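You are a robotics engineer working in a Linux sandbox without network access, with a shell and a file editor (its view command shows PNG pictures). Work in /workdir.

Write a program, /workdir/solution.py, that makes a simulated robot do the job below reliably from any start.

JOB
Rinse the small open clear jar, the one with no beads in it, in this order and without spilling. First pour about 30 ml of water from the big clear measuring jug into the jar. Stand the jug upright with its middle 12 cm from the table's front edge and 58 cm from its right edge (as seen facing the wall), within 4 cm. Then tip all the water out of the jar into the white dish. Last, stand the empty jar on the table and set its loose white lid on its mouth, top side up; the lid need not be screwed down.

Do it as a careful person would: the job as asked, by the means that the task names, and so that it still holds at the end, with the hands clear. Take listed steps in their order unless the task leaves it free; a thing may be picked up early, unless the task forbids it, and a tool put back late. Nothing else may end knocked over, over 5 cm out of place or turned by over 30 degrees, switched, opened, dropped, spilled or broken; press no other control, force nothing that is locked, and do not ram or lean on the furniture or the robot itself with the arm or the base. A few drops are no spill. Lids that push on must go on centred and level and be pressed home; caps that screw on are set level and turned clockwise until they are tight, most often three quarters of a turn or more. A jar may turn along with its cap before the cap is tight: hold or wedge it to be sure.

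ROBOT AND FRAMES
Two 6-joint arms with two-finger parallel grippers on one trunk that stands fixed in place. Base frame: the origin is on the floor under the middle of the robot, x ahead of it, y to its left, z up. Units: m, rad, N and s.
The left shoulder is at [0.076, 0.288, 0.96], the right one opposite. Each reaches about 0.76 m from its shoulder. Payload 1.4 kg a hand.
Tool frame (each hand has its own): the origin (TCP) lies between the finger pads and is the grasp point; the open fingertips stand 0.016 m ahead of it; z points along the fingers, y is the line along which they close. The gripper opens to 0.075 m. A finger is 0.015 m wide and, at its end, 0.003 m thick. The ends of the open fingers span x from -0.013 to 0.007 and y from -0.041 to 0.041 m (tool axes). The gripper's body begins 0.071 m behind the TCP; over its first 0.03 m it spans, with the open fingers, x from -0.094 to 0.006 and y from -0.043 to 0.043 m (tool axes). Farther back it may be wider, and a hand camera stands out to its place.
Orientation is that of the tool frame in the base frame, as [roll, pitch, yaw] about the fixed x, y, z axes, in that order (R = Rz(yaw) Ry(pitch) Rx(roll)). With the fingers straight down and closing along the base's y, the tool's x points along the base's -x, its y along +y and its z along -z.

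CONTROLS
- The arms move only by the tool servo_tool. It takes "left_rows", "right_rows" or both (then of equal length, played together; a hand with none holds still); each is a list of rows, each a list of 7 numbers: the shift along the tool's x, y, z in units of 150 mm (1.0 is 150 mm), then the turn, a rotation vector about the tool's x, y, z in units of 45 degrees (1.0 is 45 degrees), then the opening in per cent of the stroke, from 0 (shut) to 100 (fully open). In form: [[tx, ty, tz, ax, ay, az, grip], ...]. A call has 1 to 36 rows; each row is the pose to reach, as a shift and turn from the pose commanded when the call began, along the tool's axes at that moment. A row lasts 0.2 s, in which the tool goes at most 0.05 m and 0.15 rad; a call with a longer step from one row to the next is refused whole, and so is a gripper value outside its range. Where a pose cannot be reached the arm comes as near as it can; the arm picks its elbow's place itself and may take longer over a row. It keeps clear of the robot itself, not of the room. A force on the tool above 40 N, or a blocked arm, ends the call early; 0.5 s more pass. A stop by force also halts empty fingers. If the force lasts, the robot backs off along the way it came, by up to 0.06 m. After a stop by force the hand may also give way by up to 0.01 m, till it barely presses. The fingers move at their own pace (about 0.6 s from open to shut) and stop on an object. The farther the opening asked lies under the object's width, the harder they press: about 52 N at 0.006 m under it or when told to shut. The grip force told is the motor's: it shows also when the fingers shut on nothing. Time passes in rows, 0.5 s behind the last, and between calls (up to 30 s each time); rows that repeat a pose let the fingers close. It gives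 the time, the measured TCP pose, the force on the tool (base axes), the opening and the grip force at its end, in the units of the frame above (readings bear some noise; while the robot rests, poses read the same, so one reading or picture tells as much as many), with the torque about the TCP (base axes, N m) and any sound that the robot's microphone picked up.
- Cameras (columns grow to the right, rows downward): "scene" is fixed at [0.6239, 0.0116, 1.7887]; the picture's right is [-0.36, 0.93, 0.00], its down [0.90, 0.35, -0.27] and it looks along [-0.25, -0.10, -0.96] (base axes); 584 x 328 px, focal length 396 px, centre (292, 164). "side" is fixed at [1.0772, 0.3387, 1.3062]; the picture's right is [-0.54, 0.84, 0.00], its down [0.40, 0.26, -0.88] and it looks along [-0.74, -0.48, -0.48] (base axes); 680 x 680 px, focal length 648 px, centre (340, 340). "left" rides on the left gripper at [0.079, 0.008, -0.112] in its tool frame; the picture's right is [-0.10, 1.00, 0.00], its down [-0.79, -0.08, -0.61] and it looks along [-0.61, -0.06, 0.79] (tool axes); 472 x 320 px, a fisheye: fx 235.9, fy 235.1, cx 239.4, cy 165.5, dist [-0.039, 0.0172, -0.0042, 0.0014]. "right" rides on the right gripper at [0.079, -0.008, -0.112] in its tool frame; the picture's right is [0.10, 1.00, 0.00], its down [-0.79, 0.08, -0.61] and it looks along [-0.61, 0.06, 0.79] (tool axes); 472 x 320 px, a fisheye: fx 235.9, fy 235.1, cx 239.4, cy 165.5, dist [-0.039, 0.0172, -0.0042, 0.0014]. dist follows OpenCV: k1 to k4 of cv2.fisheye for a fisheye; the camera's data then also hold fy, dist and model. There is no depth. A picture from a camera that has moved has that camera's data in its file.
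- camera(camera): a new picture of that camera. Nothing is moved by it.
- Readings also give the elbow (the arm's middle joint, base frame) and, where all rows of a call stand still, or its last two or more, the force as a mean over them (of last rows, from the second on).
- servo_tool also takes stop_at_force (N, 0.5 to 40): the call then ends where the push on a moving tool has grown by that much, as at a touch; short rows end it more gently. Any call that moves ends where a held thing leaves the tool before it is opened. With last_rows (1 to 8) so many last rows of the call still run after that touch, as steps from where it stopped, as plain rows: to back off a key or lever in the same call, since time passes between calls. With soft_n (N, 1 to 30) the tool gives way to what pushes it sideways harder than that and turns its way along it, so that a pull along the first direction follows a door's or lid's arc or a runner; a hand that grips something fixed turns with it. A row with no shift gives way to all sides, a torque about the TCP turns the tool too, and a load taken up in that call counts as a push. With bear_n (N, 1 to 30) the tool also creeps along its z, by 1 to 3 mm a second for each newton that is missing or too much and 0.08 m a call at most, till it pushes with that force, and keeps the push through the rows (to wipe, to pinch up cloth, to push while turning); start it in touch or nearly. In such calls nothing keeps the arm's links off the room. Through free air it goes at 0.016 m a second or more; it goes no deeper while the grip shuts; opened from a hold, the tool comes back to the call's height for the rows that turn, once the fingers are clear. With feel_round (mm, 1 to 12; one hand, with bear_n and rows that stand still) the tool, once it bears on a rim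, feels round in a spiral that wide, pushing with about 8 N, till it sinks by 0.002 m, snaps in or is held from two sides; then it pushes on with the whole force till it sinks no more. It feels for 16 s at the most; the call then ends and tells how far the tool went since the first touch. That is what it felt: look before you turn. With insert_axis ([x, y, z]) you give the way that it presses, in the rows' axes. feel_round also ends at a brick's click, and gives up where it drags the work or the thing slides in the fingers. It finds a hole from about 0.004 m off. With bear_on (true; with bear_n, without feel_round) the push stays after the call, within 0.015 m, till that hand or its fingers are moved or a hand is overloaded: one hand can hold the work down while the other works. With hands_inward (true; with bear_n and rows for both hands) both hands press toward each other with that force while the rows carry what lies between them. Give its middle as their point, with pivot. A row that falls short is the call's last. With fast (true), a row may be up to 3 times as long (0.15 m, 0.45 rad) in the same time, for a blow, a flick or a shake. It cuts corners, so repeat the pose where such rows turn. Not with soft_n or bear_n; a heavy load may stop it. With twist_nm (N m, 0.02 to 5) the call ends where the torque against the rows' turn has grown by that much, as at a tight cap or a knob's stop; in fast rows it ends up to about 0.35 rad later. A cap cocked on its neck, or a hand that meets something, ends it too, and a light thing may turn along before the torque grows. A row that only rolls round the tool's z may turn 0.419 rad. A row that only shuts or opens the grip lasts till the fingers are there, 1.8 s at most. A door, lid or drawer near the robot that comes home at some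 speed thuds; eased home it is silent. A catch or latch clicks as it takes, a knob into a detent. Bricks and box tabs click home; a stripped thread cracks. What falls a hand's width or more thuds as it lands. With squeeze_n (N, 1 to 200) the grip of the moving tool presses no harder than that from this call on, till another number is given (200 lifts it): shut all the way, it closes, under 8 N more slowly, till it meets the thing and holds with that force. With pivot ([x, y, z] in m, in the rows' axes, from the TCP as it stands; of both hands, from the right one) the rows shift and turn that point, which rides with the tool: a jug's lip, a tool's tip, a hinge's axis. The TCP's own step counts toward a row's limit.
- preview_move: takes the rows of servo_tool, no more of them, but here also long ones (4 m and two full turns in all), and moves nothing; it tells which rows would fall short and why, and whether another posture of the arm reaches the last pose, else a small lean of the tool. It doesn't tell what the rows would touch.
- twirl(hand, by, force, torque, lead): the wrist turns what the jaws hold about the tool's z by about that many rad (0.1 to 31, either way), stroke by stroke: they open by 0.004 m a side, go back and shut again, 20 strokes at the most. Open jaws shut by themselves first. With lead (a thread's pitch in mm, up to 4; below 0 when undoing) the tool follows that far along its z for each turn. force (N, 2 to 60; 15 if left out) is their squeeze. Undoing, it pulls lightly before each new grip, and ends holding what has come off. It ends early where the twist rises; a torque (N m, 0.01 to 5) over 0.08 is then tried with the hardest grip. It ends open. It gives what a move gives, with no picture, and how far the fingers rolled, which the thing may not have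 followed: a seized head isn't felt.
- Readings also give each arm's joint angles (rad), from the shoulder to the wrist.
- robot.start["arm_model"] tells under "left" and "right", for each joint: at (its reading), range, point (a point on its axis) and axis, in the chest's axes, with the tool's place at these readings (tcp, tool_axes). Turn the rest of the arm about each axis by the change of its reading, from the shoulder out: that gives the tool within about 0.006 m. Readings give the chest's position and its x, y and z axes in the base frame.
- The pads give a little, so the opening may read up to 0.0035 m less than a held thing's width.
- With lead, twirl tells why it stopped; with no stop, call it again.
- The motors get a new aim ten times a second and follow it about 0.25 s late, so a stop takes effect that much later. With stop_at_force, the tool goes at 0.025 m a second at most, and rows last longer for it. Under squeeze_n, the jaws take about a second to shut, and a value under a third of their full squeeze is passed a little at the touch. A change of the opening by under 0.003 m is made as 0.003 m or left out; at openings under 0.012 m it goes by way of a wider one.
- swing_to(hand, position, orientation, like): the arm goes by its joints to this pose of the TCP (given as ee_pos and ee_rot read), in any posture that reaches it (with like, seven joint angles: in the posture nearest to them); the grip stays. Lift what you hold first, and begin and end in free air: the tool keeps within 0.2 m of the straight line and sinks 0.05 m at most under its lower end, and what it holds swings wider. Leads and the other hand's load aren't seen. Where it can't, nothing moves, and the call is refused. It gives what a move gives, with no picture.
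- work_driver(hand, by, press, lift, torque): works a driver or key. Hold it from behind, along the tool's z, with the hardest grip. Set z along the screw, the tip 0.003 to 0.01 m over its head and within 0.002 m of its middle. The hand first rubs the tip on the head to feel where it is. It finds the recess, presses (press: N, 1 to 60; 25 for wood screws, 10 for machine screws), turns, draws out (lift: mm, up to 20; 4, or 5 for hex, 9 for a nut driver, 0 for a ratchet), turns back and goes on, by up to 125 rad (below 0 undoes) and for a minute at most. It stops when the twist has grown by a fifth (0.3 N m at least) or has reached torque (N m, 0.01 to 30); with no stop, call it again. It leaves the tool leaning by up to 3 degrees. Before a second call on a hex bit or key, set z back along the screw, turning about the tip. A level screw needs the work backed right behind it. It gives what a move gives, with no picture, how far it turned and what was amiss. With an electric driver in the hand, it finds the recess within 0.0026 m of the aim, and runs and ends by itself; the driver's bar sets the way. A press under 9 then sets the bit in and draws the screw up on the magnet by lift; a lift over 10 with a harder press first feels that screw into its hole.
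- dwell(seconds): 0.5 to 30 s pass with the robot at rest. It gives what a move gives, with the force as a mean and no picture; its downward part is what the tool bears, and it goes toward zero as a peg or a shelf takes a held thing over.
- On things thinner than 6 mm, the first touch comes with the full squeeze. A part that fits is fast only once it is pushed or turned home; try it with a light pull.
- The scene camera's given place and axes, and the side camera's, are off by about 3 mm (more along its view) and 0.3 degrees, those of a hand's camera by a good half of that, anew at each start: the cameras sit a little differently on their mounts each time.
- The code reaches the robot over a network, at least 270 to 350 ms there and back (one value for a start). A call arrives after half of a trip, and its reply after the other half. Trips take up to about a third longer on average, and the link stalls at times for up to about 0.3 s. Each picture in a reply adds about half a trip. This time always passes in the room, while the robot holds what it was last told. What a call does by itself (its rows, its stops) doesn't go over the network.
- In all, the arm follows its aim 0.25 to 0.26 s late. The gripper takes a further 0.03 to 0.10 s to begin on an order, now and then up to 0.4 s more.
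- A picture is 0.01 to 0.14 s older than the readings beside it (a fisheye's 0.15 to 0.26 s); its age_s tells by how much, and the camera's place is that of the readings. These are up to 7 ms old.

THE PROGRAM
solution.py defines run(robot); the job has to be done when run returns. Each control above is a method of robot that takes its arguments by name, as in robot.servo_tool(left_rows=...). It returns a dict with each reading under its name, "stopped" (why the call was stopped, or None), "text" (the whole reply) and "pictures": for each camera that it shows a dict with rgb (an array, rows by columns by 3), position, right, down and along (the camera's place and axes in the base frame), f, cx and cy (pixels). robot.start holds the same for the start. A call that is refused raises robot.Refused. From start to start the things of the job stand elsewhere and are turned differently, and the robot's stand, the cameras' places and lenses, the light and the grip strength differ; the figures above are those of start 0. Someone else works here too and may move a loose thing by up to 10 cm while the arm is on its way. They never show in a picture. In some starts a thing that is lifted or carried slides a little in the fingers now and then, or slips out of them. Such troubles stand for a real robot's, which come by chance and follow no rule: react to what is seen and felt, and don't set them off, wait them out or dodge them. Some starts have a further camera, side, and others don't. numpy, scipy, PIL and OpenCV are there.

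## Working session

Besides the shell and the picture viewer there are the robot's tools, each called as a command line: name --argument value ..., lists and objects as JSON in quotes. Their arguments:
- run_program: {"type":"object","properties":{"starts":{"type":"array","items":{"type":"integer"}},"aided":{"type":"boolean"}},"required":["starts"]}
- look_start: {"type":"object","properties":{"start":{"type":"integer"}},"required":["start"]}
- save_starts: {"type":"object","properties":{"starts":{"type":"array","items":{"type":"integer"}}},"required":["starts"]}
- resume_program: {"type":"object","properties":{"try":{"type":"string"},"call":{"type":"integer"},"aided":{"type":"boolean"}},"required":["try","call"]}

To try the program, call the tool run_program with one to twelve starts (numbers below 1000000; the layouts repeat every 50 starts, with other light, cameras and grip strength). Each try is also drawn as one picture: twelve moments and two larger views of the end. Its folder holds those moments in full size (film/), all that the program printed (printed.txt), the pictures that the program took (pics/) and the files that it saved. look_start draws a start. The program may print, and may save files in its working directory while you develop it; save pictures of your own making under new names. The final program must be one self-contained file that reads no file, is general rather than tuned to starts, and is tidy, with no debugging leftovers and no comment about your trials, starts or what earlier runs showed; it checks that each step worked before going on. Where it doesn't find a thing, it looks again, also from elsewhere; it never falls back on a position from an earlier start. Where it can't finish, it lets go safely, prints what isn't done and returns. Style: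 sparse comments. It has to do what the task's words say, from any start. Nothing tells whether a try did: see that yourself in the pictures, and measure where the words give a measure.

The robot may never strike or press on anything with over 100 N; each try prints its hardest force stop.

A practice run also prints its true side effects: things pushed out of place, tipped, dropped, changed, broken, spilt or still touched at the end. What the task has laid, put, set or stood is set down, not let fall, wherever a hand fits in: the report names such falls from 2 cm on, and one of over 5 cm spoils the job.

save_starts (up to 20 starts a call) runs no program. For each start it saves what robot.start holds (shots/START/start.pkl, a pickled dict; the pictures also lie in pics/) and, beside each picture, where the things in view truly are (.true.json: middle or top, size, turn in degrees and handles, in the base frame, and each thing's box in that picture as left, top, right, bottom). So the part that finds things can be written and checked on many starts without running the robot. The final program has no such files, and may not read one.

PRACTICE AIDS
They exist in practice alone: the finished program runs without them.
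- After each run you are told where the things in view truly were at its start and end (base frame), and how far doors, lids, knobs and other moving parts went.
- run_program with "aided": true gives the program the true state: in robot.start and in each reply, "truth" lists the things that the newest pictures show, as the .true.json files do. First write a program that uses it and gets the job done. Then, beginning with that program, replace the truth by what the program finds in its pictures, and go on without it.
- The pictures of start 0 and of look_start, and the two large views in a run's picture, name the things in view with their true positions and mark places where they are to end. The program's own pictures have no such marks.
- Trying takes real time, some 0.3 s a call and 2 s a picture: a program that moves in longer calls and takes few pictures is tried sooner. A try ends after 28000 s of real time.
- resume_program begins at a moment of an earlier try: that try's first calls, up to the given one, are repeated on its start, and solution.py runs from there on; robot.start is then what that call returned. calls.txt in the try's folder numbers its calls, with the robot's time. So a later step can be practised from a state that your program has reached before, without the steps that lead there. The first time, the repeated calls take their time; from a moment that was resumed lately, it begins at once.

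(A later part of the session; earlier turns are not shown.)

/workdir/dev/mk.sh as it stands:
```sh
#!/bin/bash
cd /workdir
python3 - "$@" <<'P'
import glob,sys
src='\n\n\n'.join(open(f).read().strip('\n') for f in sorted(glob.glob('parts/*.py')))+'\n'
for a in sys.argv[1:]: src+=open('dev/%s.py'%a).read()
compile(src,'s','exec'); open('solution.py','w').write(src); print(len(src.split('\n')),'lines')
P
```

```bash
cd /workdir && bash dev/mk.sh && wc -l solution.py && cat parts/h_job.py
```

```text
1624 lines
1623 solution.py


# --------------------------------------------------------------------- job

WANTED_ML, LEAST_ML = 30.0, 24.0
JUG_FROM_FRONT, JUG_FROM_RIGHT = 0.12, 0.58
TRIES = 8

# The least ratings at which a thing counts as seen, by the fixed camera and by a hand's.
FOUND = {"jar": (0.2, 0.3), "lid": (0.5, 0.42), "dish": (0.2, 0.3), "jug": (0.45, 0.37)}


def least(name, view):
    return FOUND[name][view.dist is not None]


def mirrored(arm, x, y, z, yaw, lean):
    side = 1 if arm.side == "left" else -1
    return pose([x, side * y, z], aim(side * yaw * RAD, lean * RAD))


class Job:
    def __init__(self, robot):
        self.robot, self.table = robot, Table()
        self.arms = self.left, self.right = Arm(robot, "left"), Arm(robot, "right")
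        self.planner = Planner(self.arms, self.table)
        self.things, self.grips = self.table.things, {}
        self.overview, self.jug_measured, self.level = None, False, USUAL_LEVEL
        self.misses, self.failures = dict.fromkeys(FOUND, 0), 0
        self.scene_shift, self.seen_table_z = np.zeros(3), TABLE_Z
        self.poured, self.jar_dry, self.tippings, self.capped = 0.0, True, 0, False

    # Looking

    def facing(self, arm, point):
        """The bearing along which to look at a point or reach for it; each new attempt comes from another side."""
        return bearing(point - BASES[arm.side]) + (0, 0.4, -0.4)[self.failures % 3]

    def see(self, arm=None):
        camera = arm.side if arm else "scene"
        view = View(self.robot.camera(camera=camera)["pictures"][camera], arm, self.tippings > 0)
        if not arm:
            view.at = shifted(view.at, self.scene_shift)
        for other in self.arms:
            if other is not arm:
                centres, radii = other.balls(other.q, load=LOADS[None])
                view.mask_balls(centres, radii + 0.005)
        return view

    def look(self, arm, *viewpoint):
        arm.opening = 0.0
        self.planner.go(arm, self.planner.viewpoint(arm, *viewpoint))
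        return self.see(arm)

    def park(self, arm):
        arm.opening, rest = 0.0, mirrored(arm, 0.2, 0.5, 1.0, 52, 11)
        if norm(place(arm.target) - place(rest)) > 0.01:
            self.planner.go(arm, rest)

    def prepare(self):
        for arm in self.arms:
            arm.opening, views = 0.0, []
            if arm.target[2, 3] < 0.95:
                arm.move(pose([*place(arm.target)[:2], 0.96], aim(0, 20 * RAD)))
            for stop in ((0.45, 0.28, 0.99, 45, 25), (0.33, 0.3, 0.99, -20, 10), (0.2, 0.5, 1.0, 52, 11)):
                self.planner.go(arm, mirrored(arm, *stop))
                views.append(self.see(arm))
            arm.calibrate(wrist_skew(views))
        for view in views:
            view.at = self.right.pose_at(view.q) @ view.mount
        views.append(self.see())
        front = table_edge(views, vec(0.6, -0.5, TABLE_Z), Y, -X)
        right = front and table_edge(views, vec(0.62 - front, -0.45, TABLE_Z), 0.4 * X, -Y)
        if right is None:
            raise Trouble("the table's edges were not found")
        self.table.front, self.table.right = 0.6 - front, -0.45 - right
        self.survey(views[-1])

    def survey(self, view):
        """Finds the things from above, each near its last place; what has not moved keeps its finer place."""
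        self.overview = view
        if self.capped:
            seat, score = locate("lid", view, spots(place(self.things["jar"]) + UP * LID_SEAT, 0.018, 0.003))
            self.capped = score > least("lid", view)
            if self.capped:
                return
        for name in FOUND:
            feet = self.table.spots(0.003)
            if name in self.things:
                feet = feet[np.argsort(norm(feet - place(self.things[name])))[:5000]]
            foot, score = locate(name, view, feet)
            if score < least(name, view) or self.misses[name] > 1:
                self.things.pop(name, None)
                self.misses[name] = 0
            elif name not in self.things or apart(self.things[name], pose(foot)) > 0.02:
                self.note(name, view, foot)
        self.table.map_clutter(view)

    def note(self, name, view, foot):
        self.things[name] = pose(foot)
        if name == "jug":
            self.things[name], self.jug_measured = measure_jug([view], [foot])[0], False

    def find(self, name):
        """A thing's pose; where the fixed camera has missed it, the hands look over the table."""
        for y in (0.25, 0.0, -0.25):
            if name not in self.things:
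                arm, middle = self.right if y < 0 else self.left, vec(self.table.front + 0.17, y, TABLE_Z)
                view, feet = self.look(arm, middle, 0.38, (-0.7, 0, 0.7), 0, 65 * RAD), self.table.spots(0.003)
                foot, score = locate(name, view, feet[np.abs(feet[:, 1] - y) < 0.22])
                if score > least(name, view) + 0.08:
                    self.note(name, view, foot)
                self.park(arm)
        if name not in self.things:
            raise Trouble("the %s was not found" % name)
        return self.things[name]

    def confirm(self, name, view, faint=False):
        """Updates a thing's place from a close view; true if it stands where it was thought to."""
        thought = place(self.things[name])
        foot, score = locate(name, view, spots(thought, 0.024, 0.003))
        elsewhere, rival = locate(name, view, spots(thought, 0.12, 0.003))
        if rival > max(score + 0.04, least(name, view)) + 0.08:
            foot = elsewhere
        elif score < least(name, view) * (0.75 if faint else 1):
            self.misses[name] += 1
            raise Trouble("the %s is not where it was" % name)
        self.things[name], self.misses[name] = pose(foot, axes(self.things[name])), 0
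        return norm((foot - thought)[:2]) < 0.022

    def look_down_at(self, name, arm):
        middle = place(self.things[name]) + 0.03 * UP
        return self.confirm(name, self.look(arm, middle, 0.24, (-0.29, 0.0, 0.95), self.facing(arm, middle), 70 * RAD))

    def look_across_jar(self, view, way):
        """A low view along `way` corrects the jar's place, all but its distance, which it tells badly."""
        foot = place(self.things["jar"])
        if not self.confirm("jar", view, faint=True):
            raise Trouble("the jar has been moved")
        ring = place(self.things["jar"]) + UP * JAR_RING_Z
        self.things["jar"] = shifted(self.things["jar"], view.onto_plane(ring, foot, heading(way)))

    def look_at_jug(self, likely_yaw=None):
        arm, views, feet = self.right, [], []
        for side in (1, -1):
            middle = place(self.things["jug"]) + 0.08 * UP
            azimuth = self.facing(arm, middle) + side * 50 * RAD
            views.append(self.look(arm, middle, 0.27, (-0.38, 0.42 * side, 0.82), azimuth, 52 * RAD))
            if not self.confirm("jug", views[-1]):
                raise Trouble("the jug has been moved")
            feet.append(place(self.things["jug"]))
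        above = self.overview if likely_yaw is None else self.see()
        foot, score = locate("jug", above, spots(feet[0], 0.024, 0.003))
        if score > least("jug", above):
            views, feet = views + [above], feet + [foot]
        self.things["jug"], self.level = measure_jug(views, feet, likely_yaw)
        self.jug_measured = True

    def check_unmoved(self, name, view):
        """The hand may hide the thing, so only finding it elsewhere counts."""
        view.clear = cv2.erode(view.clear, np.ones((7, 7)))
        here, around = (locate(name, view, spots(place(self.things[name]), reach, 0.003))[1] for reach in (0.015, 0.12))
        if around > max(least(name, view), here + 0.2):
            raise Trouble("the %s has been moved" % name)

    # Picking up and setting down

    def easiest(self, arm, grip, thing):
        tools = thing @ grip.poses
        twist = np.abs(wrap(bearing(tools[:, :3, 2]) - self.facing(arm, place(thing))))
        ease = grip.ease(self.planner, arm, tools)
        best = np.argmax(ease.clip(None, 0.8) - 0.15 * twist)
        return grip.poses[best], ease[best]

    def reach_for(self, arm, grip, grasp=None):
        """Brings the open hand round the thing, having seen just before that it is there."""
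        name, arm.opening = grip.thing, grip.opening
        for _ in range(3):
            chosen = self.easiest(arm, grip, self.things[name])[0] if grasp is None else grasp
            self.planner.go(arm, grip.before(self.things[name] @ chosen))
            if name == "jug":
                self.check_unmoved(name, self.see())
            elif grip is JAR_TO_TIP:
                self.look_across_jar(self.see(arm), bearing(arm.target[:3, 2]))
            elif not self.confirm(name, self.see(arm)):
                continue
            self.grips[arm] = grip
            return arm.move(self.things[name] @ chosen, 0.05)
        raise Trouble("the %s does not stay in place" % name)

    def lift(self, arm, grip):
        name = grip.thing
        self.jug_measured &= name != "jug"
        arm.grip(0.0, squeeze_n=grip.squeeze)
        if not grip.widths[0] < arm.width < grip.widths[1]:
            self.let_go(arm)
            raise Trouble("the fingers missed the %s" % name)
        held = inv(arm.tool) @ self.things.pop(name)
        if grip is BY_HANDLE:
            held = inv(pose(place(inv(held)) * [1, 0, 1], axes(grip.poses[0])))
        elif grip is not BY_RIM:
            held[1, 3] = 0.0
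        arm.holds, arm.held, arm.held_width = name, held, arm.width
        if name == "jug":
            arm.bear(JUG_WEIGHT)
        arm.rise(CARRY_HEIGHT, 0.04, learn=0)
        if name == "jug":
            arm.weigh()

    def let_go(self, arm):
        arm.holds = None
        arm.grip(self.grips[arm].opening)
        arm.move(self.grips.pop(arm).before(arm.target), 0.06)

    def slid(self, arm):
        return max(0, turn_of(axes(BY_HANDLE.poses[0] @ arm.held))[1]) if self.grips[arm] is BY_HANDLE else 0

    def landing(self, arm, stands):
        """The tool's poses for setting down; a jug whose handle has slid in the fingers lands on its toe."""
        return stands @ pose(JUG_TOE, about(Y, self.slid(arm))) @ pose(-JUG_TOE) @ inv(arm.held)

    def set_down(self, arm, where):
        name, end = arm.holds, self.landing(arm, where)
        self.planner.go(arm, shifted(end, UP * CARRY_HEIGHT))
        arm.move(shifted(end, UP * (0 if arm.weight else -0.003)), 0.03, learn=0)
        if arm.weight:
            arm.bear(0.0)
        if self.grips[arm] is BY_HANDLE:
            arm.grip(0.0, squeeze_n=10)
            arm.move(pose(place(where @ inv(arm.held)), axes(end)), 0.02, learn=0)
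        self.things[name] = where
        self.let_go(arm)

    def best_stand(self, arm, feet, worth, turn_cost=0.1):
        """Of these places, in any turn, the one where the held thing is best set down."""
        index, yaw = combinations(np.arange(len(feet)), np.arange(-180, 180, 10) * RAD)
        stands = pose(feet[index], about(UP, yaw))
        tools, grip = self.landing(arm, stands), self.grips[arm]
        leaving = self.planner.ease(arm, grip.before(tools), (), grip.opening, LOADS[None])
        ease = np.minimum(self.planner.ease(arm, tools), leaving)
        turned = np.abs(wrap(bearing(tools[:, :3, 1]) - bearing(arm.target[:3, 1])))
        return stands[np.argmax(2 * ease.clip(None, 0.6) + worth[index] - turn_cost * turned)]

    def put_aside(self, arm):
        feet, now = self.table.spots(0.02), place(arm.target @ arm.held)
        spare = self.table.room(feet) - POSTS[arm.holds][2]
        worth = (spare / 0.02).clip(None, 1) * 2 - 4 * norm((feet - now)[:, :2])
        top = np.argsort(-worth)[:60]
        self.set_down(arm, self.best_stand(arm, feet[top], worth[top]))

    def recover(self):
        for arm in self.arms:
            if arm.holds:
                self.put_aside(arm)
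            elif arm in self.grips:
                self.let_go(arm)
            self.park(arm)
        self.survey(self.see())

    # Filling the jar

    @property
    def jug_goal(self):
        return vec(self.table.front + JUG_FROM_FRONT, self.table.right + JUG_FROM_RIGHT, TABLE_Z)

    def handle_ease(self, jugs):
        return BY_HANDLE.ease(self.planner, self.right, jugs @ BY_HANDLE.poses[0], WHOLE_JUG)

    def turn_jug(self):
        """Takes the jug by its rim and stands it so that its handle is easier to take."""
        arm, jug = self.right, self.things["jug"]
        feet = spots(place(jug), 0.12, 0.03)
        feet = feet[(self.table.room(feet, WHOLE_JUG) > 0.066) & (norm(feet - self.jug_goal) > 0.06)]
        feet = np.concatenate([feet, place(jug)[None]])
        index, by = combinations(np.arange(len(feet)), np.arange(-165, 166, 15) * RAD)
        share = np.linspace(0, 1, 5)[:, None]
        ways = pose(place(jug) + share[..., None] * (feet[index] - place(jug)), about(UP, yaw_of(jug) + share * by))
        askew = np.abs(wrap(yaw_of(ways[-1]) - bearing(feet[index] - BASES["right"])))
        handy = self.handle_ease(ways[-1] @ pose(rot=about(UP, np.array([[-6], [6]]) * RAD))).min(0)
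        worth = 2 * handy.clip(0, 0.7) - 0.5 * askew - 3 * norm(feet[index] - place(jug)) - 0.1 * np.abs(by)
        options = []
        for grasp in BY_RIM.poses[BY_RIM.ease(self.planner, arm, jug @ BY_RIM.poses) > 0.1]:
            lifted = shifted(ways @ grasp, UP * CARRY_HEIGHT)
            carry = self.planner.ease(arm, lifted, WHOLE_JUG, 0.01, load_balls("jug", inv(grasp)))
            ease = np.minimum(carry.min(0), BY_RIM.ease(self.planner, arm, ways[[0, -1]] @ grasp).min(0))
            score = worth + ease.clip(None, 0.6) + 30 * (ease - 0.15).clip(None, 0)
            options.append((score.max(), grasp, ways[-1, np.argmax(score)]))
        if not options:
            raise Trouble("the jug is out of reach")
        _, grasp, stand = max(options, key=lambda option: option[0])
        self.reach_for(arm, BY_RIM, grasp)
        self.lift(arm, BY_RIM)
        self.set_down(arm, stand)
        self.look_at_jug(yaw_of(stand))

    def plan_pouring(self, feet):
        """How well the jar could be filled at these places and then be taken, and which way the spout should point."""
        onset, held = brimming_tilt(self.level), inv(BY_HANDLE.poses[0])
        askew, load = np.arange(0, 51, 10)[:, None] * RAD, load_balls("jug", held)
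        ways = bearing(feet - BASES["right"]) + askew
        jugs = pouring(feet, ways, np.array([FIRST_TILT, onset / 2, onset, onset + 6 * RAD])[:, None, None], onset)
        pour = self.planner.ease(self.right, jugs @ inv(held), WHOLE_JUG + ("jar", "left"), 0.02, load).min(0)
        pour = np.minimum(pour, (place(jugs[0])[..., 0] - self.table.front) / 0.04) - 0.25 * askew
        grasps = pose(feet)[:, None] @ JAR_TO_TIP.poses[::2]
        take = JAR_TO_TIP.ease(self.planner, self.left, grasps, WHOLE_JUG + ("right",)).max(1)
        best = np.argmax(pour, 0), np.arange(len(feet))
< truncated lines 310-361 >
...opening, load_balls("jug", inv(grasp)))
        view = self.look(arm, foot + UP * JAR_RING_Z, 0.24, (-0.29, -0.14, 0.95), way - 85 * RAD, 24 * RAD, taken)
        self.look_across_jar(view, way + np.pi / 2)
        self.scene_shift += place(self.things["jar"]) - from_above

    def aim_sideways(self, most):
        """Corrects the jug's place in the right hand by where its water is seen from above."""
        arm = self.right
        arm.held = arm.held @ pose(Y * np.clip(water_aside(self.see(), arm.tool @ arm.held, self.level), -most, most))

    def watch_jug(self):
        """Corrects the jug's pose in the right hand by what the left hand sees."""
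        arm, view = self.right, self.see(self.left)
        thought = arm.tool @ arm.held
        seen, score = fit_held_jug(view, thought, place(inv(arm.held)))
        if score < 0.33:
            raise Trouble("the jug was not seen beside the jar")
        arm.held = inv(arm.tool) @ shifted(seen, view.onto_plane(apply(seen, JUG_LIP), place(thought), thought[:3, 1]))
        if inv(arm.held)[2, 3] - BY_HANDLE.poses[0, 2, 3] > 0.015 or self.slid(arm) > 22 * RAD:
            raise Trouble("the jug has slid too far in the fingers")
        if locate("jar", view, spots(place(self.things["jar"]), 0.006, 0.002))[1] < 0.85 * least("jar", view):
            raise Trouble("the jar has been moved")
        return view

    def dose(self, tool, tilt, view):
        """Tilts the jug on in small steps, but only while the water in the jar stays in sight; gives the last tilt."""
        arm, limit = self.right, tilt + 12 * RAD
        foot = refine(rate_ring, view, place(self.things["jar"]), (1.0,), 0.003)[0]
        dry, self.jar_dry = view if self.jar_dry else None, False
        seen = [self.poured, water_in_jar(view, foot, dry)]
        for _ in range(3):
            rise = 0.0
            for _ in range(60):
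                if not self.poured - 6 < seen[-1] < WANTED_ML - 3.8 - 0.6 * rise or tilt > limit:
                    break
                tilt += 0.05 * RAD * max(0, (9 if seen[-1] < 5 else 6) - rise)
                arm.follow([arm.solve(tool(tilt))], learn=0.15 * (seen[-1] == 0))
                seen.append(water_in_jar(self.see(self.left), foot, dry))
                self.poured, rise = max(self.poured, np.median(seen[-3:])), max(0, seen[-1] - seen[-2])
                limit = tilt + 3.5 * RAD if rise > 1 else limit
            arm.follow(arm.solve(tool(tilt - np.array([3, 5]) * RAD)), learn=0)
            self.robot.dwell(seconds=1.5)
            seen.append(water_in_jar(self.see(self.left), foot, dry))
            if seen[-1] <= self.poured - 6:
                break
            self.poured = seen[-1]
            if self.poured > WANTED_ML - 3.5 or tilt > limit:
                break
            tilt -= 1.0 * RAD
            arm.move(tool(tilt), 0.02, apply(arm.held, JUG_LIP), learn=0)
        return tilt

    def pour(self, way):
        arm, onset = self.right, brimming_tilt(self.level)
        jar = place(self.things["jar"])

        def tool(tilt):
            return pouring(jar, way, tilt, onset) @ inv(arm.held)

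        self.planner.go(arm, tool(FIRST_TILT))
        tilt = FIRST_TILT
        for end in (FIRST_TILT, 0.55 * onset, onset - 10 * RAD, onset - 4 * RAD):
            arm.run(arm.solve(tool(np.linspace(tilt, end, 8)[1:])), 0.06, learn=0.5)
            tilt, view = end, self.watch_jug()
            self.aim_sideways(0.015 if tilt < 0.6 * onset else 0.005)
        tilt = self.dose(tool, tilt, view)
        back = shifted(tool(np.linspace(tilt - 6 * RAD, 0.55 * onset, 9)), np.outer(np.linspace(0, 0.007, 9), UP))
        arm.run(arm.solve(back), 0.06)
        if self.poured < LEAST_ML:
            raise Trouble("too little water was seen in the jar")

    def fill(self):
        if self.poured >= LEAST_ML:
            return
        self.arrange()
        if not self.confirm("jar", self.see()):
            raise Trouble("the jar has been moved")
        way = self.plan_pouring(place(self.things["jar"])[None])[1][0]
        self.watch_jar(way)
        self.reach_for(self.right, BY_HANDLE)
        self.lift(self.right, BY_HANDLE)
        self.pour(way)
        print("About %.0f ml are in the jar." % self.poured)

    def stand_jug(self):
        arm = self.right
        self.park(self.left)
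        if not arm.holds:
            self.find("jug")
            self.look_at_jug()
            if apart(self.things["jug"], pose(self.jug_goal)) < 0.024:
                return self.park(arm)
            grip = BY_HANDLE if self.handle_ease(self.things["jug"][None])[0] > 0.25 else BY_RIM
            self.reach_for(arm, grip)
            self.lift(arm, grip)
        feet = spots(self.jug_goal, 0.016, 0.008)
        stand = self.best_stand(arm, feet, -40 * norm(feet - self.jug_goal))
        self.set_down(arm, stand @ pose(0.006 * X))
        self.park(arm)
        self.confirm("jug", self.see())
        if apart(self.things["jug"], pose(self.jug_goal)) > 0.028:
            raise Trouble("the jug does not stand at its place")

    def check_jug(self):
        view = self.see()
        foot, score = locate("jug", view, spots(self.jug_goal, 0.03, 0.003))
        if self.failures or score < least("jug", view) or apart(pose(foot), pose(self.jug_goal)) > 0.03:
            self.stand_jug()

    # Emptying and closing the jar

    def plan_tipping(self):
        """The tool's poses as a function of the jar's tilt, in degrees."""
        arm, dish = self.left, place(self.things["dish"])
        _, spin, drift, rise = choices = np.array(combinations(
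            np.arange(-180, 180, 10) * RAD, np.arange(-45, 46, 15) * RAD, (-0.2, 0, 0.2), (0.008, 0.018, 0.028)))
        tilts = np.array([30, 50, 70, 90, 105, 118])[:, None] * RAD
        held = arm.held @ pose(rot=about(UP, bearing(inv(arm.held)[:3, 2])))
        tools = tipping(dish, *choices, tilts) @ inv(held)
        over_table = self.planner.ease(arm, shifted(tools, -0.018 * UP), ("dish",))
        ease = np.minimum(over_table, self.planner.ease(arm, tools, load=LOADS[None]) + 0.2).min(0)
        turned = np.abs(wrap(bearing(tools[0, :, :3, 1]) - bearing(arm.target[:3, 1])))
        best = np.argmax(ease.clip(None, 0.8) - 0.25 * np.abs(spin) - 0.3 * np.abs(drift) - 5 * rise - 0.05 * turned)
        if ease[best] < 0:
            raise Trouble("the jar cannot be tipped over the dish")
        return lambda tilt: tipping(place(self.things["dish"]), *choices[:, best], np.asarray(tilt) * RAD) @ inv(held)

    def beside_dish(self, tool):
        """An upright pose near where the tipping begins that leaves the dish in the fixed camera's sight."""
        arm, upright, dish = self.left, tool(0.01), place(self.things["dish"])
        side, turned = combinations(np.arange(-90, 91, 15) * RAD, np.arange(-60, 61, 15) * RAD)
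        feet = dish - 0.088 * heading(bearing(upright[:3, 2]) + turned + side) + CARRY_HEIGHT * UP
        tools = pose(feet, about(UP, turned) @ axes(upright @ arm.held)) @ inv(arm.held)
        centres, radii = arm.balls(arm.solve(tools))
        sight = unit(place(self.overview.at) - dish)
        in_sight = (norm(np.cross(centres - dish, sight)) - radii).min(-1).clip(None, 0.045)
        cost = apart(tools, arm.target) + 2 * apart(tools, tool(33)) + 0.1 * np.abs(turned) + 0.1 * np.abs(side)
        return tools[np.argmax(2 * self.planner.ease(arm, tools).clip(None, 0.6) + 15 * in_sight - cost)]

    def capping_ease(self, feet):
        tools = pose(feet + UP * LID_SEAT)[:, None] @ BY_SKIRT.poses[::3]
        return BY_SKIRT.ease(self.planner, self.left, tools, ("jar", "right")).max(1)

    def stand_jar(self, arm):
        """Stands the jar where its lid is easily brought to it."""
        feet, lid = self.table.spots(0.02), place(self.find("lid"))
        feet = feet[(self.table.room(feet) > 0.04) & (norm(feet - BASES[arm.side]) < 0.65)]
        room = self.table.room(feet).clip(0, 0.065)
        worth = 2 * self.capping_ease(feet).clip(None, 0.8) + 20 * room - 3 * norm(feet - lid)
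        top = np.argsort(-worth)[:30]
        self.set_down(arm, self.best_stand(arm, feet[top], worth[top]))
        self.things["jar"] = pose(place(self.things["jar"]))

    def empty(self):
        arm = self.left
        for name in ("dish", "lid", "jar"):
            self.find(name)
        for name in ("dish", "jar"):
            self.look_down_at(name, arm)
        self.reach_for(arm, JAR_TO_TIP)
        self.lift(arm, JAR_TO_TIP)
        for _ in range(3):
            tool, dish = self.plan_tipping(), self.things["dish"]
            self.planner.go(arm, self.beside_dish(tool))
            self.confirm("dish", self.see())
            if apart(dish, self.things["dish"]) < 0.012:
                self.things["dish"] = dish
                break
        else:
            raise Trouble("the dish does not stay in place")
        self.planner.go(arm, tool(33))
        self.tippings += 1
        # Tipped slowly, the water would cling to the jar's wall and run off beside the dish.
        arm.follow(arm.solve(tool(np.r_[35, 39, np.arange(45, 108, 7.6), 112, 116, 118])), learn=0)
        self.robot.dwell(seconds=3)
        arm.run(arm.solve(tool(np.linspace(118, 30, 20))), 0.14)
        self.stand_jar(arm)
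        view = self.see(arm)
        self.confirm("jar", view, faint=True)
        if 11 < water_in_jar(view, place(self.things["jar"])) < 45:
            if self.tippings < 2:
                raise Trouble("there is still water in the jar")
            print("The jar was tipped out twice, but could not be seen to be empty.")

    def lid_seen(self, view, thought, shift, tilt):
        lid, score = fit(rate_lid_edges, view, thought, np.array([shift] * 3 + [tilt, tilt, 0]), (3.0, 2.0, 1.0))
        if score < 0.3:
            raise Trouble("the lid is not where it was")
        return lid

    def take_lid(self):
        arm = self.left
        self.reach_for(arm, BY_SKIRT)
        self.things["lid"] = self.lid_seen(self.see(arm), self.things["lid"], 0.004, 0.005)
        self.seen_table_z = self.things["lid"][2, 3]
        self.lift(arm, BY_SKIRT)

    def hover_lid(self):
        """Brings the lid over the jar, and measures both in one picture."""
        arm = self.left
        over = UP * (JAR_HEIGHT + 0.02)
        above = self.best_stand(arm, place(self.things["jar"])[None] + over, np.zeros(1), 0.3)
        self.planner.go(arm, above @ inv(arm.held))
        view = self.see(arm)
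        arm.held = inv(arm.tool) @ self.lid_seen(view, arm.tool @ arm.held, 0.003, 0.04)
        view.mask_balls(apply(arm.tool, arm.load[:, :3]), arm.load[:, 3])
        self.confirm("jar", view, faint=True)
        return norm(place(self.things["jar"]) + over - place(arm.tool @ arm.held)) < 0.009

    def hook_lid(self):
        """Tilted, the lid's low edge is laid against the jar's neck, which centres it; then it is let down level.
        Gives how far the lid has stayed from its seat."""
        arm = self.left
        mouth = pose(place(self.things["jar"]) + UP * JAR_HEIGHT, about(UP, bearing(arm.target[:3, 2])))
        turned = pose(rot=about(UP, yaw_of(arm.target @ arm.held) - yaw_of(mouth)))
        ways = np.array([mouth @ hooking(side) @ turned @ inv(arm.held) for side in (1, -1)])
        for tool in ways[np.argmax(self.planner.ease(arm, ways, ("jar",)).min(1).clip(None, 0.5))]:
            arm.move(tool, 0.02, place(arm.held), learn=0)
        return norm(place(arm.tool @ arm.held) - place(arm.target @ arm.held))

    def seat_lid(self):
        """A lid that rides on the rim may tip off when it is let go, so it is lifted and set anew."""
        arm = self.left
        for attempt in range(4):
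            if not any(self.hover_lid() for _ in range(4)):
                raise Trouble("the jar does not stay in place")
            if self.hook_lid() < 0.004 + 0.0006 * (attempt + self.failures):
                # Opened only a little at first, the fingers keep the lid from sliding off while it settles.
                arm.holds, self.capped = None, True
                arm.grip(arm.width + 0.005)
                return self.let_go(arm)
            arm.rise(0.02, 0.03)
        raise Trouble("the lid does not sink onto the jar")

    def centre_lid(self):
        """Lid and jar are equally wide, so a light pinch on both brings a lid that hangs on the rim into line."""
        arm, jar, last = self.left, self.things["jar"], np.zeros(3)
        seat, tools = shifted(jar, UP * LID_SEAT), jar @ JAR_AND_LID.poses
        for pinches in range(4):
            view = self.see(arm)
            lid = self.lid_seen(view, seat, 0.005, 0.1)
            if likeness("lid", view, place(lid)[None])[0] < 0.35:
                raise Trouble("the lid was not seen on the jar")
            leaning, proud = lid[:3, 2] * [1, 1, 0], lid[2, 3] - LID_SEAT - (jar[2, 3] + self.seen_table_z) / 2
            if max(norm(leaning) / 0.07, proud / 0.004) < 1 + 0.15 * (pinches + self.failures):
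                return
            closing = tools[:, :3, 1]
            worth = 5 * np.abs(closing @ leaning) - 0.6 * np.abs(closing @ last) + 0.1 * closing @ arm.target[:3, 1]
            tool = tools[np.argmax(3 * JAR_AND_LID.ease(self.planner, arm, tools).clip(None, 0.6) + worth)]
            self.planner.go(arm, JAR_AND_LID.before(tool))
            self.grips[arm], last = JAR_AND_LID, tool[:3, 1]
            arm.move(tool, 0.05)
            arm.grip(0.0, squeeze_n=JAR_AND_LID.squeeze)
            self.let_go(arm)
        raise Trouble("the lid does not lie level")

    def cap(self):
        arm, jar = self.left, self.find("jar")
        if self.capped:
            arm.opening = JAR_AND_LID.opening
            self.planner.go(arm, JAR_AND_LID.before(jar @ self.easiest(arm, JAR_AND_LID, jar)[0]))
        else:
            self.find("lid")
            if self.capping_ease(place(jar)[None])[0] < 0.1:
                self.stand_jar(self.take_jar())
                self.park(self.right)
            self.take_lid()
            self.seat_lid()
        self.centre_lid()
        self.park(arm)


def run(robot):
    job = Job(robot)
    steps = [(job.prepare, "finding the table"),
             (job.fill, "pouring 30 ml into the jar"),
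             (job.stand_jug, "standing the jug at its place"),
             (job.empty, "emptying the jar into the dish"),
             (job.cap, "setting the lid on the jar"),
             (job.check_jug, "checking that the jug is still at its place")]
    while steps and job.failures <= TRIES + 1:
        try:
            if job.failures:
                job.recover()
            if job.failures >= TRIES:
                break
            steps[0][0]()
            steps, job.failures = steps[1:], 0
        except (Trouble, robot.Refused) as trouble:
            print("While %s: %s." % (steps[0][1], trouble))
            job.failures += 1
    print("Not done: %s." % "; ".join(what for _, what in steps) if steps else "Done.")
```

```bash
cd /workdir && sed -n 305,365p parts/h_job.py && bash dev/mk.sh hooks lidonly
```

```text
        take = JAR_TO_TIP.ease(self.planner, self.left, grasps, WHOLE_JUG + ("right",)).max(1)
        best = np.argmax(pour, 0), np.arange(len(feet))
        off_goal, off_edge = norm((feet - self.jug_goal)[:, :2]) - 0.09, feet[:, 0] - self.table.front - 0.035
        return np.min([pour[best], take, off_goal / 0.03, off_edge / 0.04], 0), ways[best]

    def take_jar(self):
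        arm = max(self.arms, key=lambda a: min(0.3, self.easiest(a, JAR_TO_MOVE, self.things["jar"])[1]))
        self.reach_for(arm, JAR_TO_MOVE)
        self.lift(arm, JAR_TO_MOVE)
        return arm

    def move_jar(self):
        """Stands the jar where it is easier to fill, if there is need and such a place."""
        foot, feet = place(self.things["jar"]), self.table.spots(0.015)
        now = self.plan_pouring(foot[None])[0][0]
        if now > 0.4:
            return
        feet = feet[(self.table.room(feet, ("jar",)) > 0.042) & (norm(feet - BASES["right"]) < 0.65)]
        ease = self.plan_pouring(feet)[0]
        worth = 3 * ease.clip(None, 0.8) + 12 * self.table.room(feet, ("jar",)).clip(0, 0.07) - 2 * norm(feet - foot)
        top = np.argsort(-worth)[:30]
        if ease[top[0]] < now + 0.15:
            return
        arm = self.take_jar()
        self.set_down(arm, self.best_stand(arm, feet[top], worth[top]))
        self.things["jar"] = pose(place(self.things["jar"]))
        self.park(arm)

    def arrange(self):
        """Stands the jar and the jug so that the jug can be taken by its handle and poured."""
        for name in FOUND:
            self.find(name)
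        if not self.jug_measured:
            self.look_at_jug()
            self.park(self.right)
        self.move_jar()
        for _ in range(4):
            if self.handle_ease(self.things["jug"][None])[0] > 0.25:
                return self.park(self.right)
            self.turn_jug()
        raise Trouble("the jug's handle is out of reach")

    def watch_jar(self, way):
        """Brings the left camera to where it sees the jar and the coming jug from the side."""
        arm, grasp, onset = self.left, BY_HANDLE.poses[0], brimming_tilt(self.level)
        from_above = place(self.things["jar"])
        stayed, foot = self.look_down_at("jar", arm), place(self.things["jar"])
        if not stayed:
            # A small difference may also lie in the cameras.
            self.scene_shift += 0.4 * (foot - from_above) * (norm(foot - from_above) < 0.035)
            raise Trouble("the jar has been moved")
        coming = np.array([self.things["jug"], *pouring(foot, way, np.linspace(FIRST_TILT, onset, 3), onset)]) @ grasp
        postures = self.right.solve(np.array([BY_HANDLE.before(coming[0]), *coming]))
        taken = self.right.balls(postures, BY_HANDLE.opening, load_balls("jug", inv(grasp)))
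        view = self.look(arm, foot + UP * JAR_RING_Z, 0.24, (-0.29, -0.14, 0.95), way - 85 * RAD, 24 * RAD, taken)
        self.look_across_jar(view, way + np.pi / 2)
        self.scene_shift += place(self.things["jar"]) - from_above

    def aim_sideways(self, most):
        """Corrects the jug's place in the right hand by where its water is seen from above."""
        arm = self.right
1723 lines
```

run_program --starts '[175,131]' --aided true

```text
start 175: the program ran to its end; ended at 132 s after 46 calls; force stops 0; side effects: none; picture: runs/059_start175/film.png
truly, at the start (base frame, m): water jug middle [0.524, -0.282, 0.832], turned 95.0 degrees; spare bead jar middle [0.592, -0.034, 0.789], turned -70.0 degrees; work table top [0.75, 0.0, 0.76], turned -90.0 degrees; sorting dish middle [0.534, 0.12, 0.772], turned -108.0 degrees; jar lid middle [0.45, 0.1, 0.766], turned -90.0 degrees
truly, at the end (base frame, m): water jug middle [0.524, -0.282, 0.832], turned 95.0 degrees; spare bead jar middle [0.496, 0.024, 0.789], turned -65.0 degrees; work table top [0.75, 0.0, 0.76], turned -90.0 degrees; sorting dish middle [0.534, 0.12, 0.772], turned -108.0 degrees; jar lid middle [0.496, 0.024, 0.818], turned -90.0 degrees
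truly, parts that move: kitchen scale tare button slides from 0 (shut) to 2 (open) mm: -0 at the start, -0 to -0 on the way, -0 at the end; round-nose pliers handle turns from 0 (shut) to 15 (open) degrees: -0 at the start, -0 to -0 on the way, -0 at the end; bead drop turns from -125 (shut) to 125 (open) degrees: -101.1 at the start, -101.1 to -101.1 on the way, -101.1 at the end; flat-nose pliers handle turns from 0 (shut) to 24 (open) degrees: -0 at the start, -0 to -0 on the way, -0 at the end
While setting the lid on the jar: the jar is not where it was.
Done.

start 131: the program ran to its end; ended at 95 s after 35 calls; force stops 0; side effects: none; picture: runs/059_start131/film.png
truly, at the start (base frame, m): water jug middle [0.587, -0.171, 0.832], turned 176.0 degrees; spare bead jar middle [0.462, -0.03, 0.789], turned -57.0 degrees; work table top [0.8, 0.0, 0.76], turned -90.0 degrees; sorting dish middle [0.517, 0.202, 0.772], turned 137.0 degrees; jar lid middle [0.5, 0.1, 0.766], turned -90.0 degrees
truly, at the end (base frame, m): water jug middle [0.587, -0.171, 0.832], turned 176.0 degrees; spare bead jar middle [0.462, -0.03, 0.789], turned -56.0 degrees; work table top [0.8, 0.0, 0.76], turned -90.0 degrees; sorting dish middle [0.517, 0.202, 0.772], turned 137.0 degrees; jar lid middle [0.462, -0.03, 0.818], turned -91.0 degrees
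truly, parts that move: round-nose pliers handle turns from 0 (shut) to 15 (open) degrees: -0 at the start, -0 to -0 on the way, -0 at the end
Done.
```

```bash
cd /workdir && bash dev/mk.sh && cp solution.py old/clean_v5.py && grep -n "truth\|open(\|imwrite\|pickle" solution.py
```

```text
1624 lines
```

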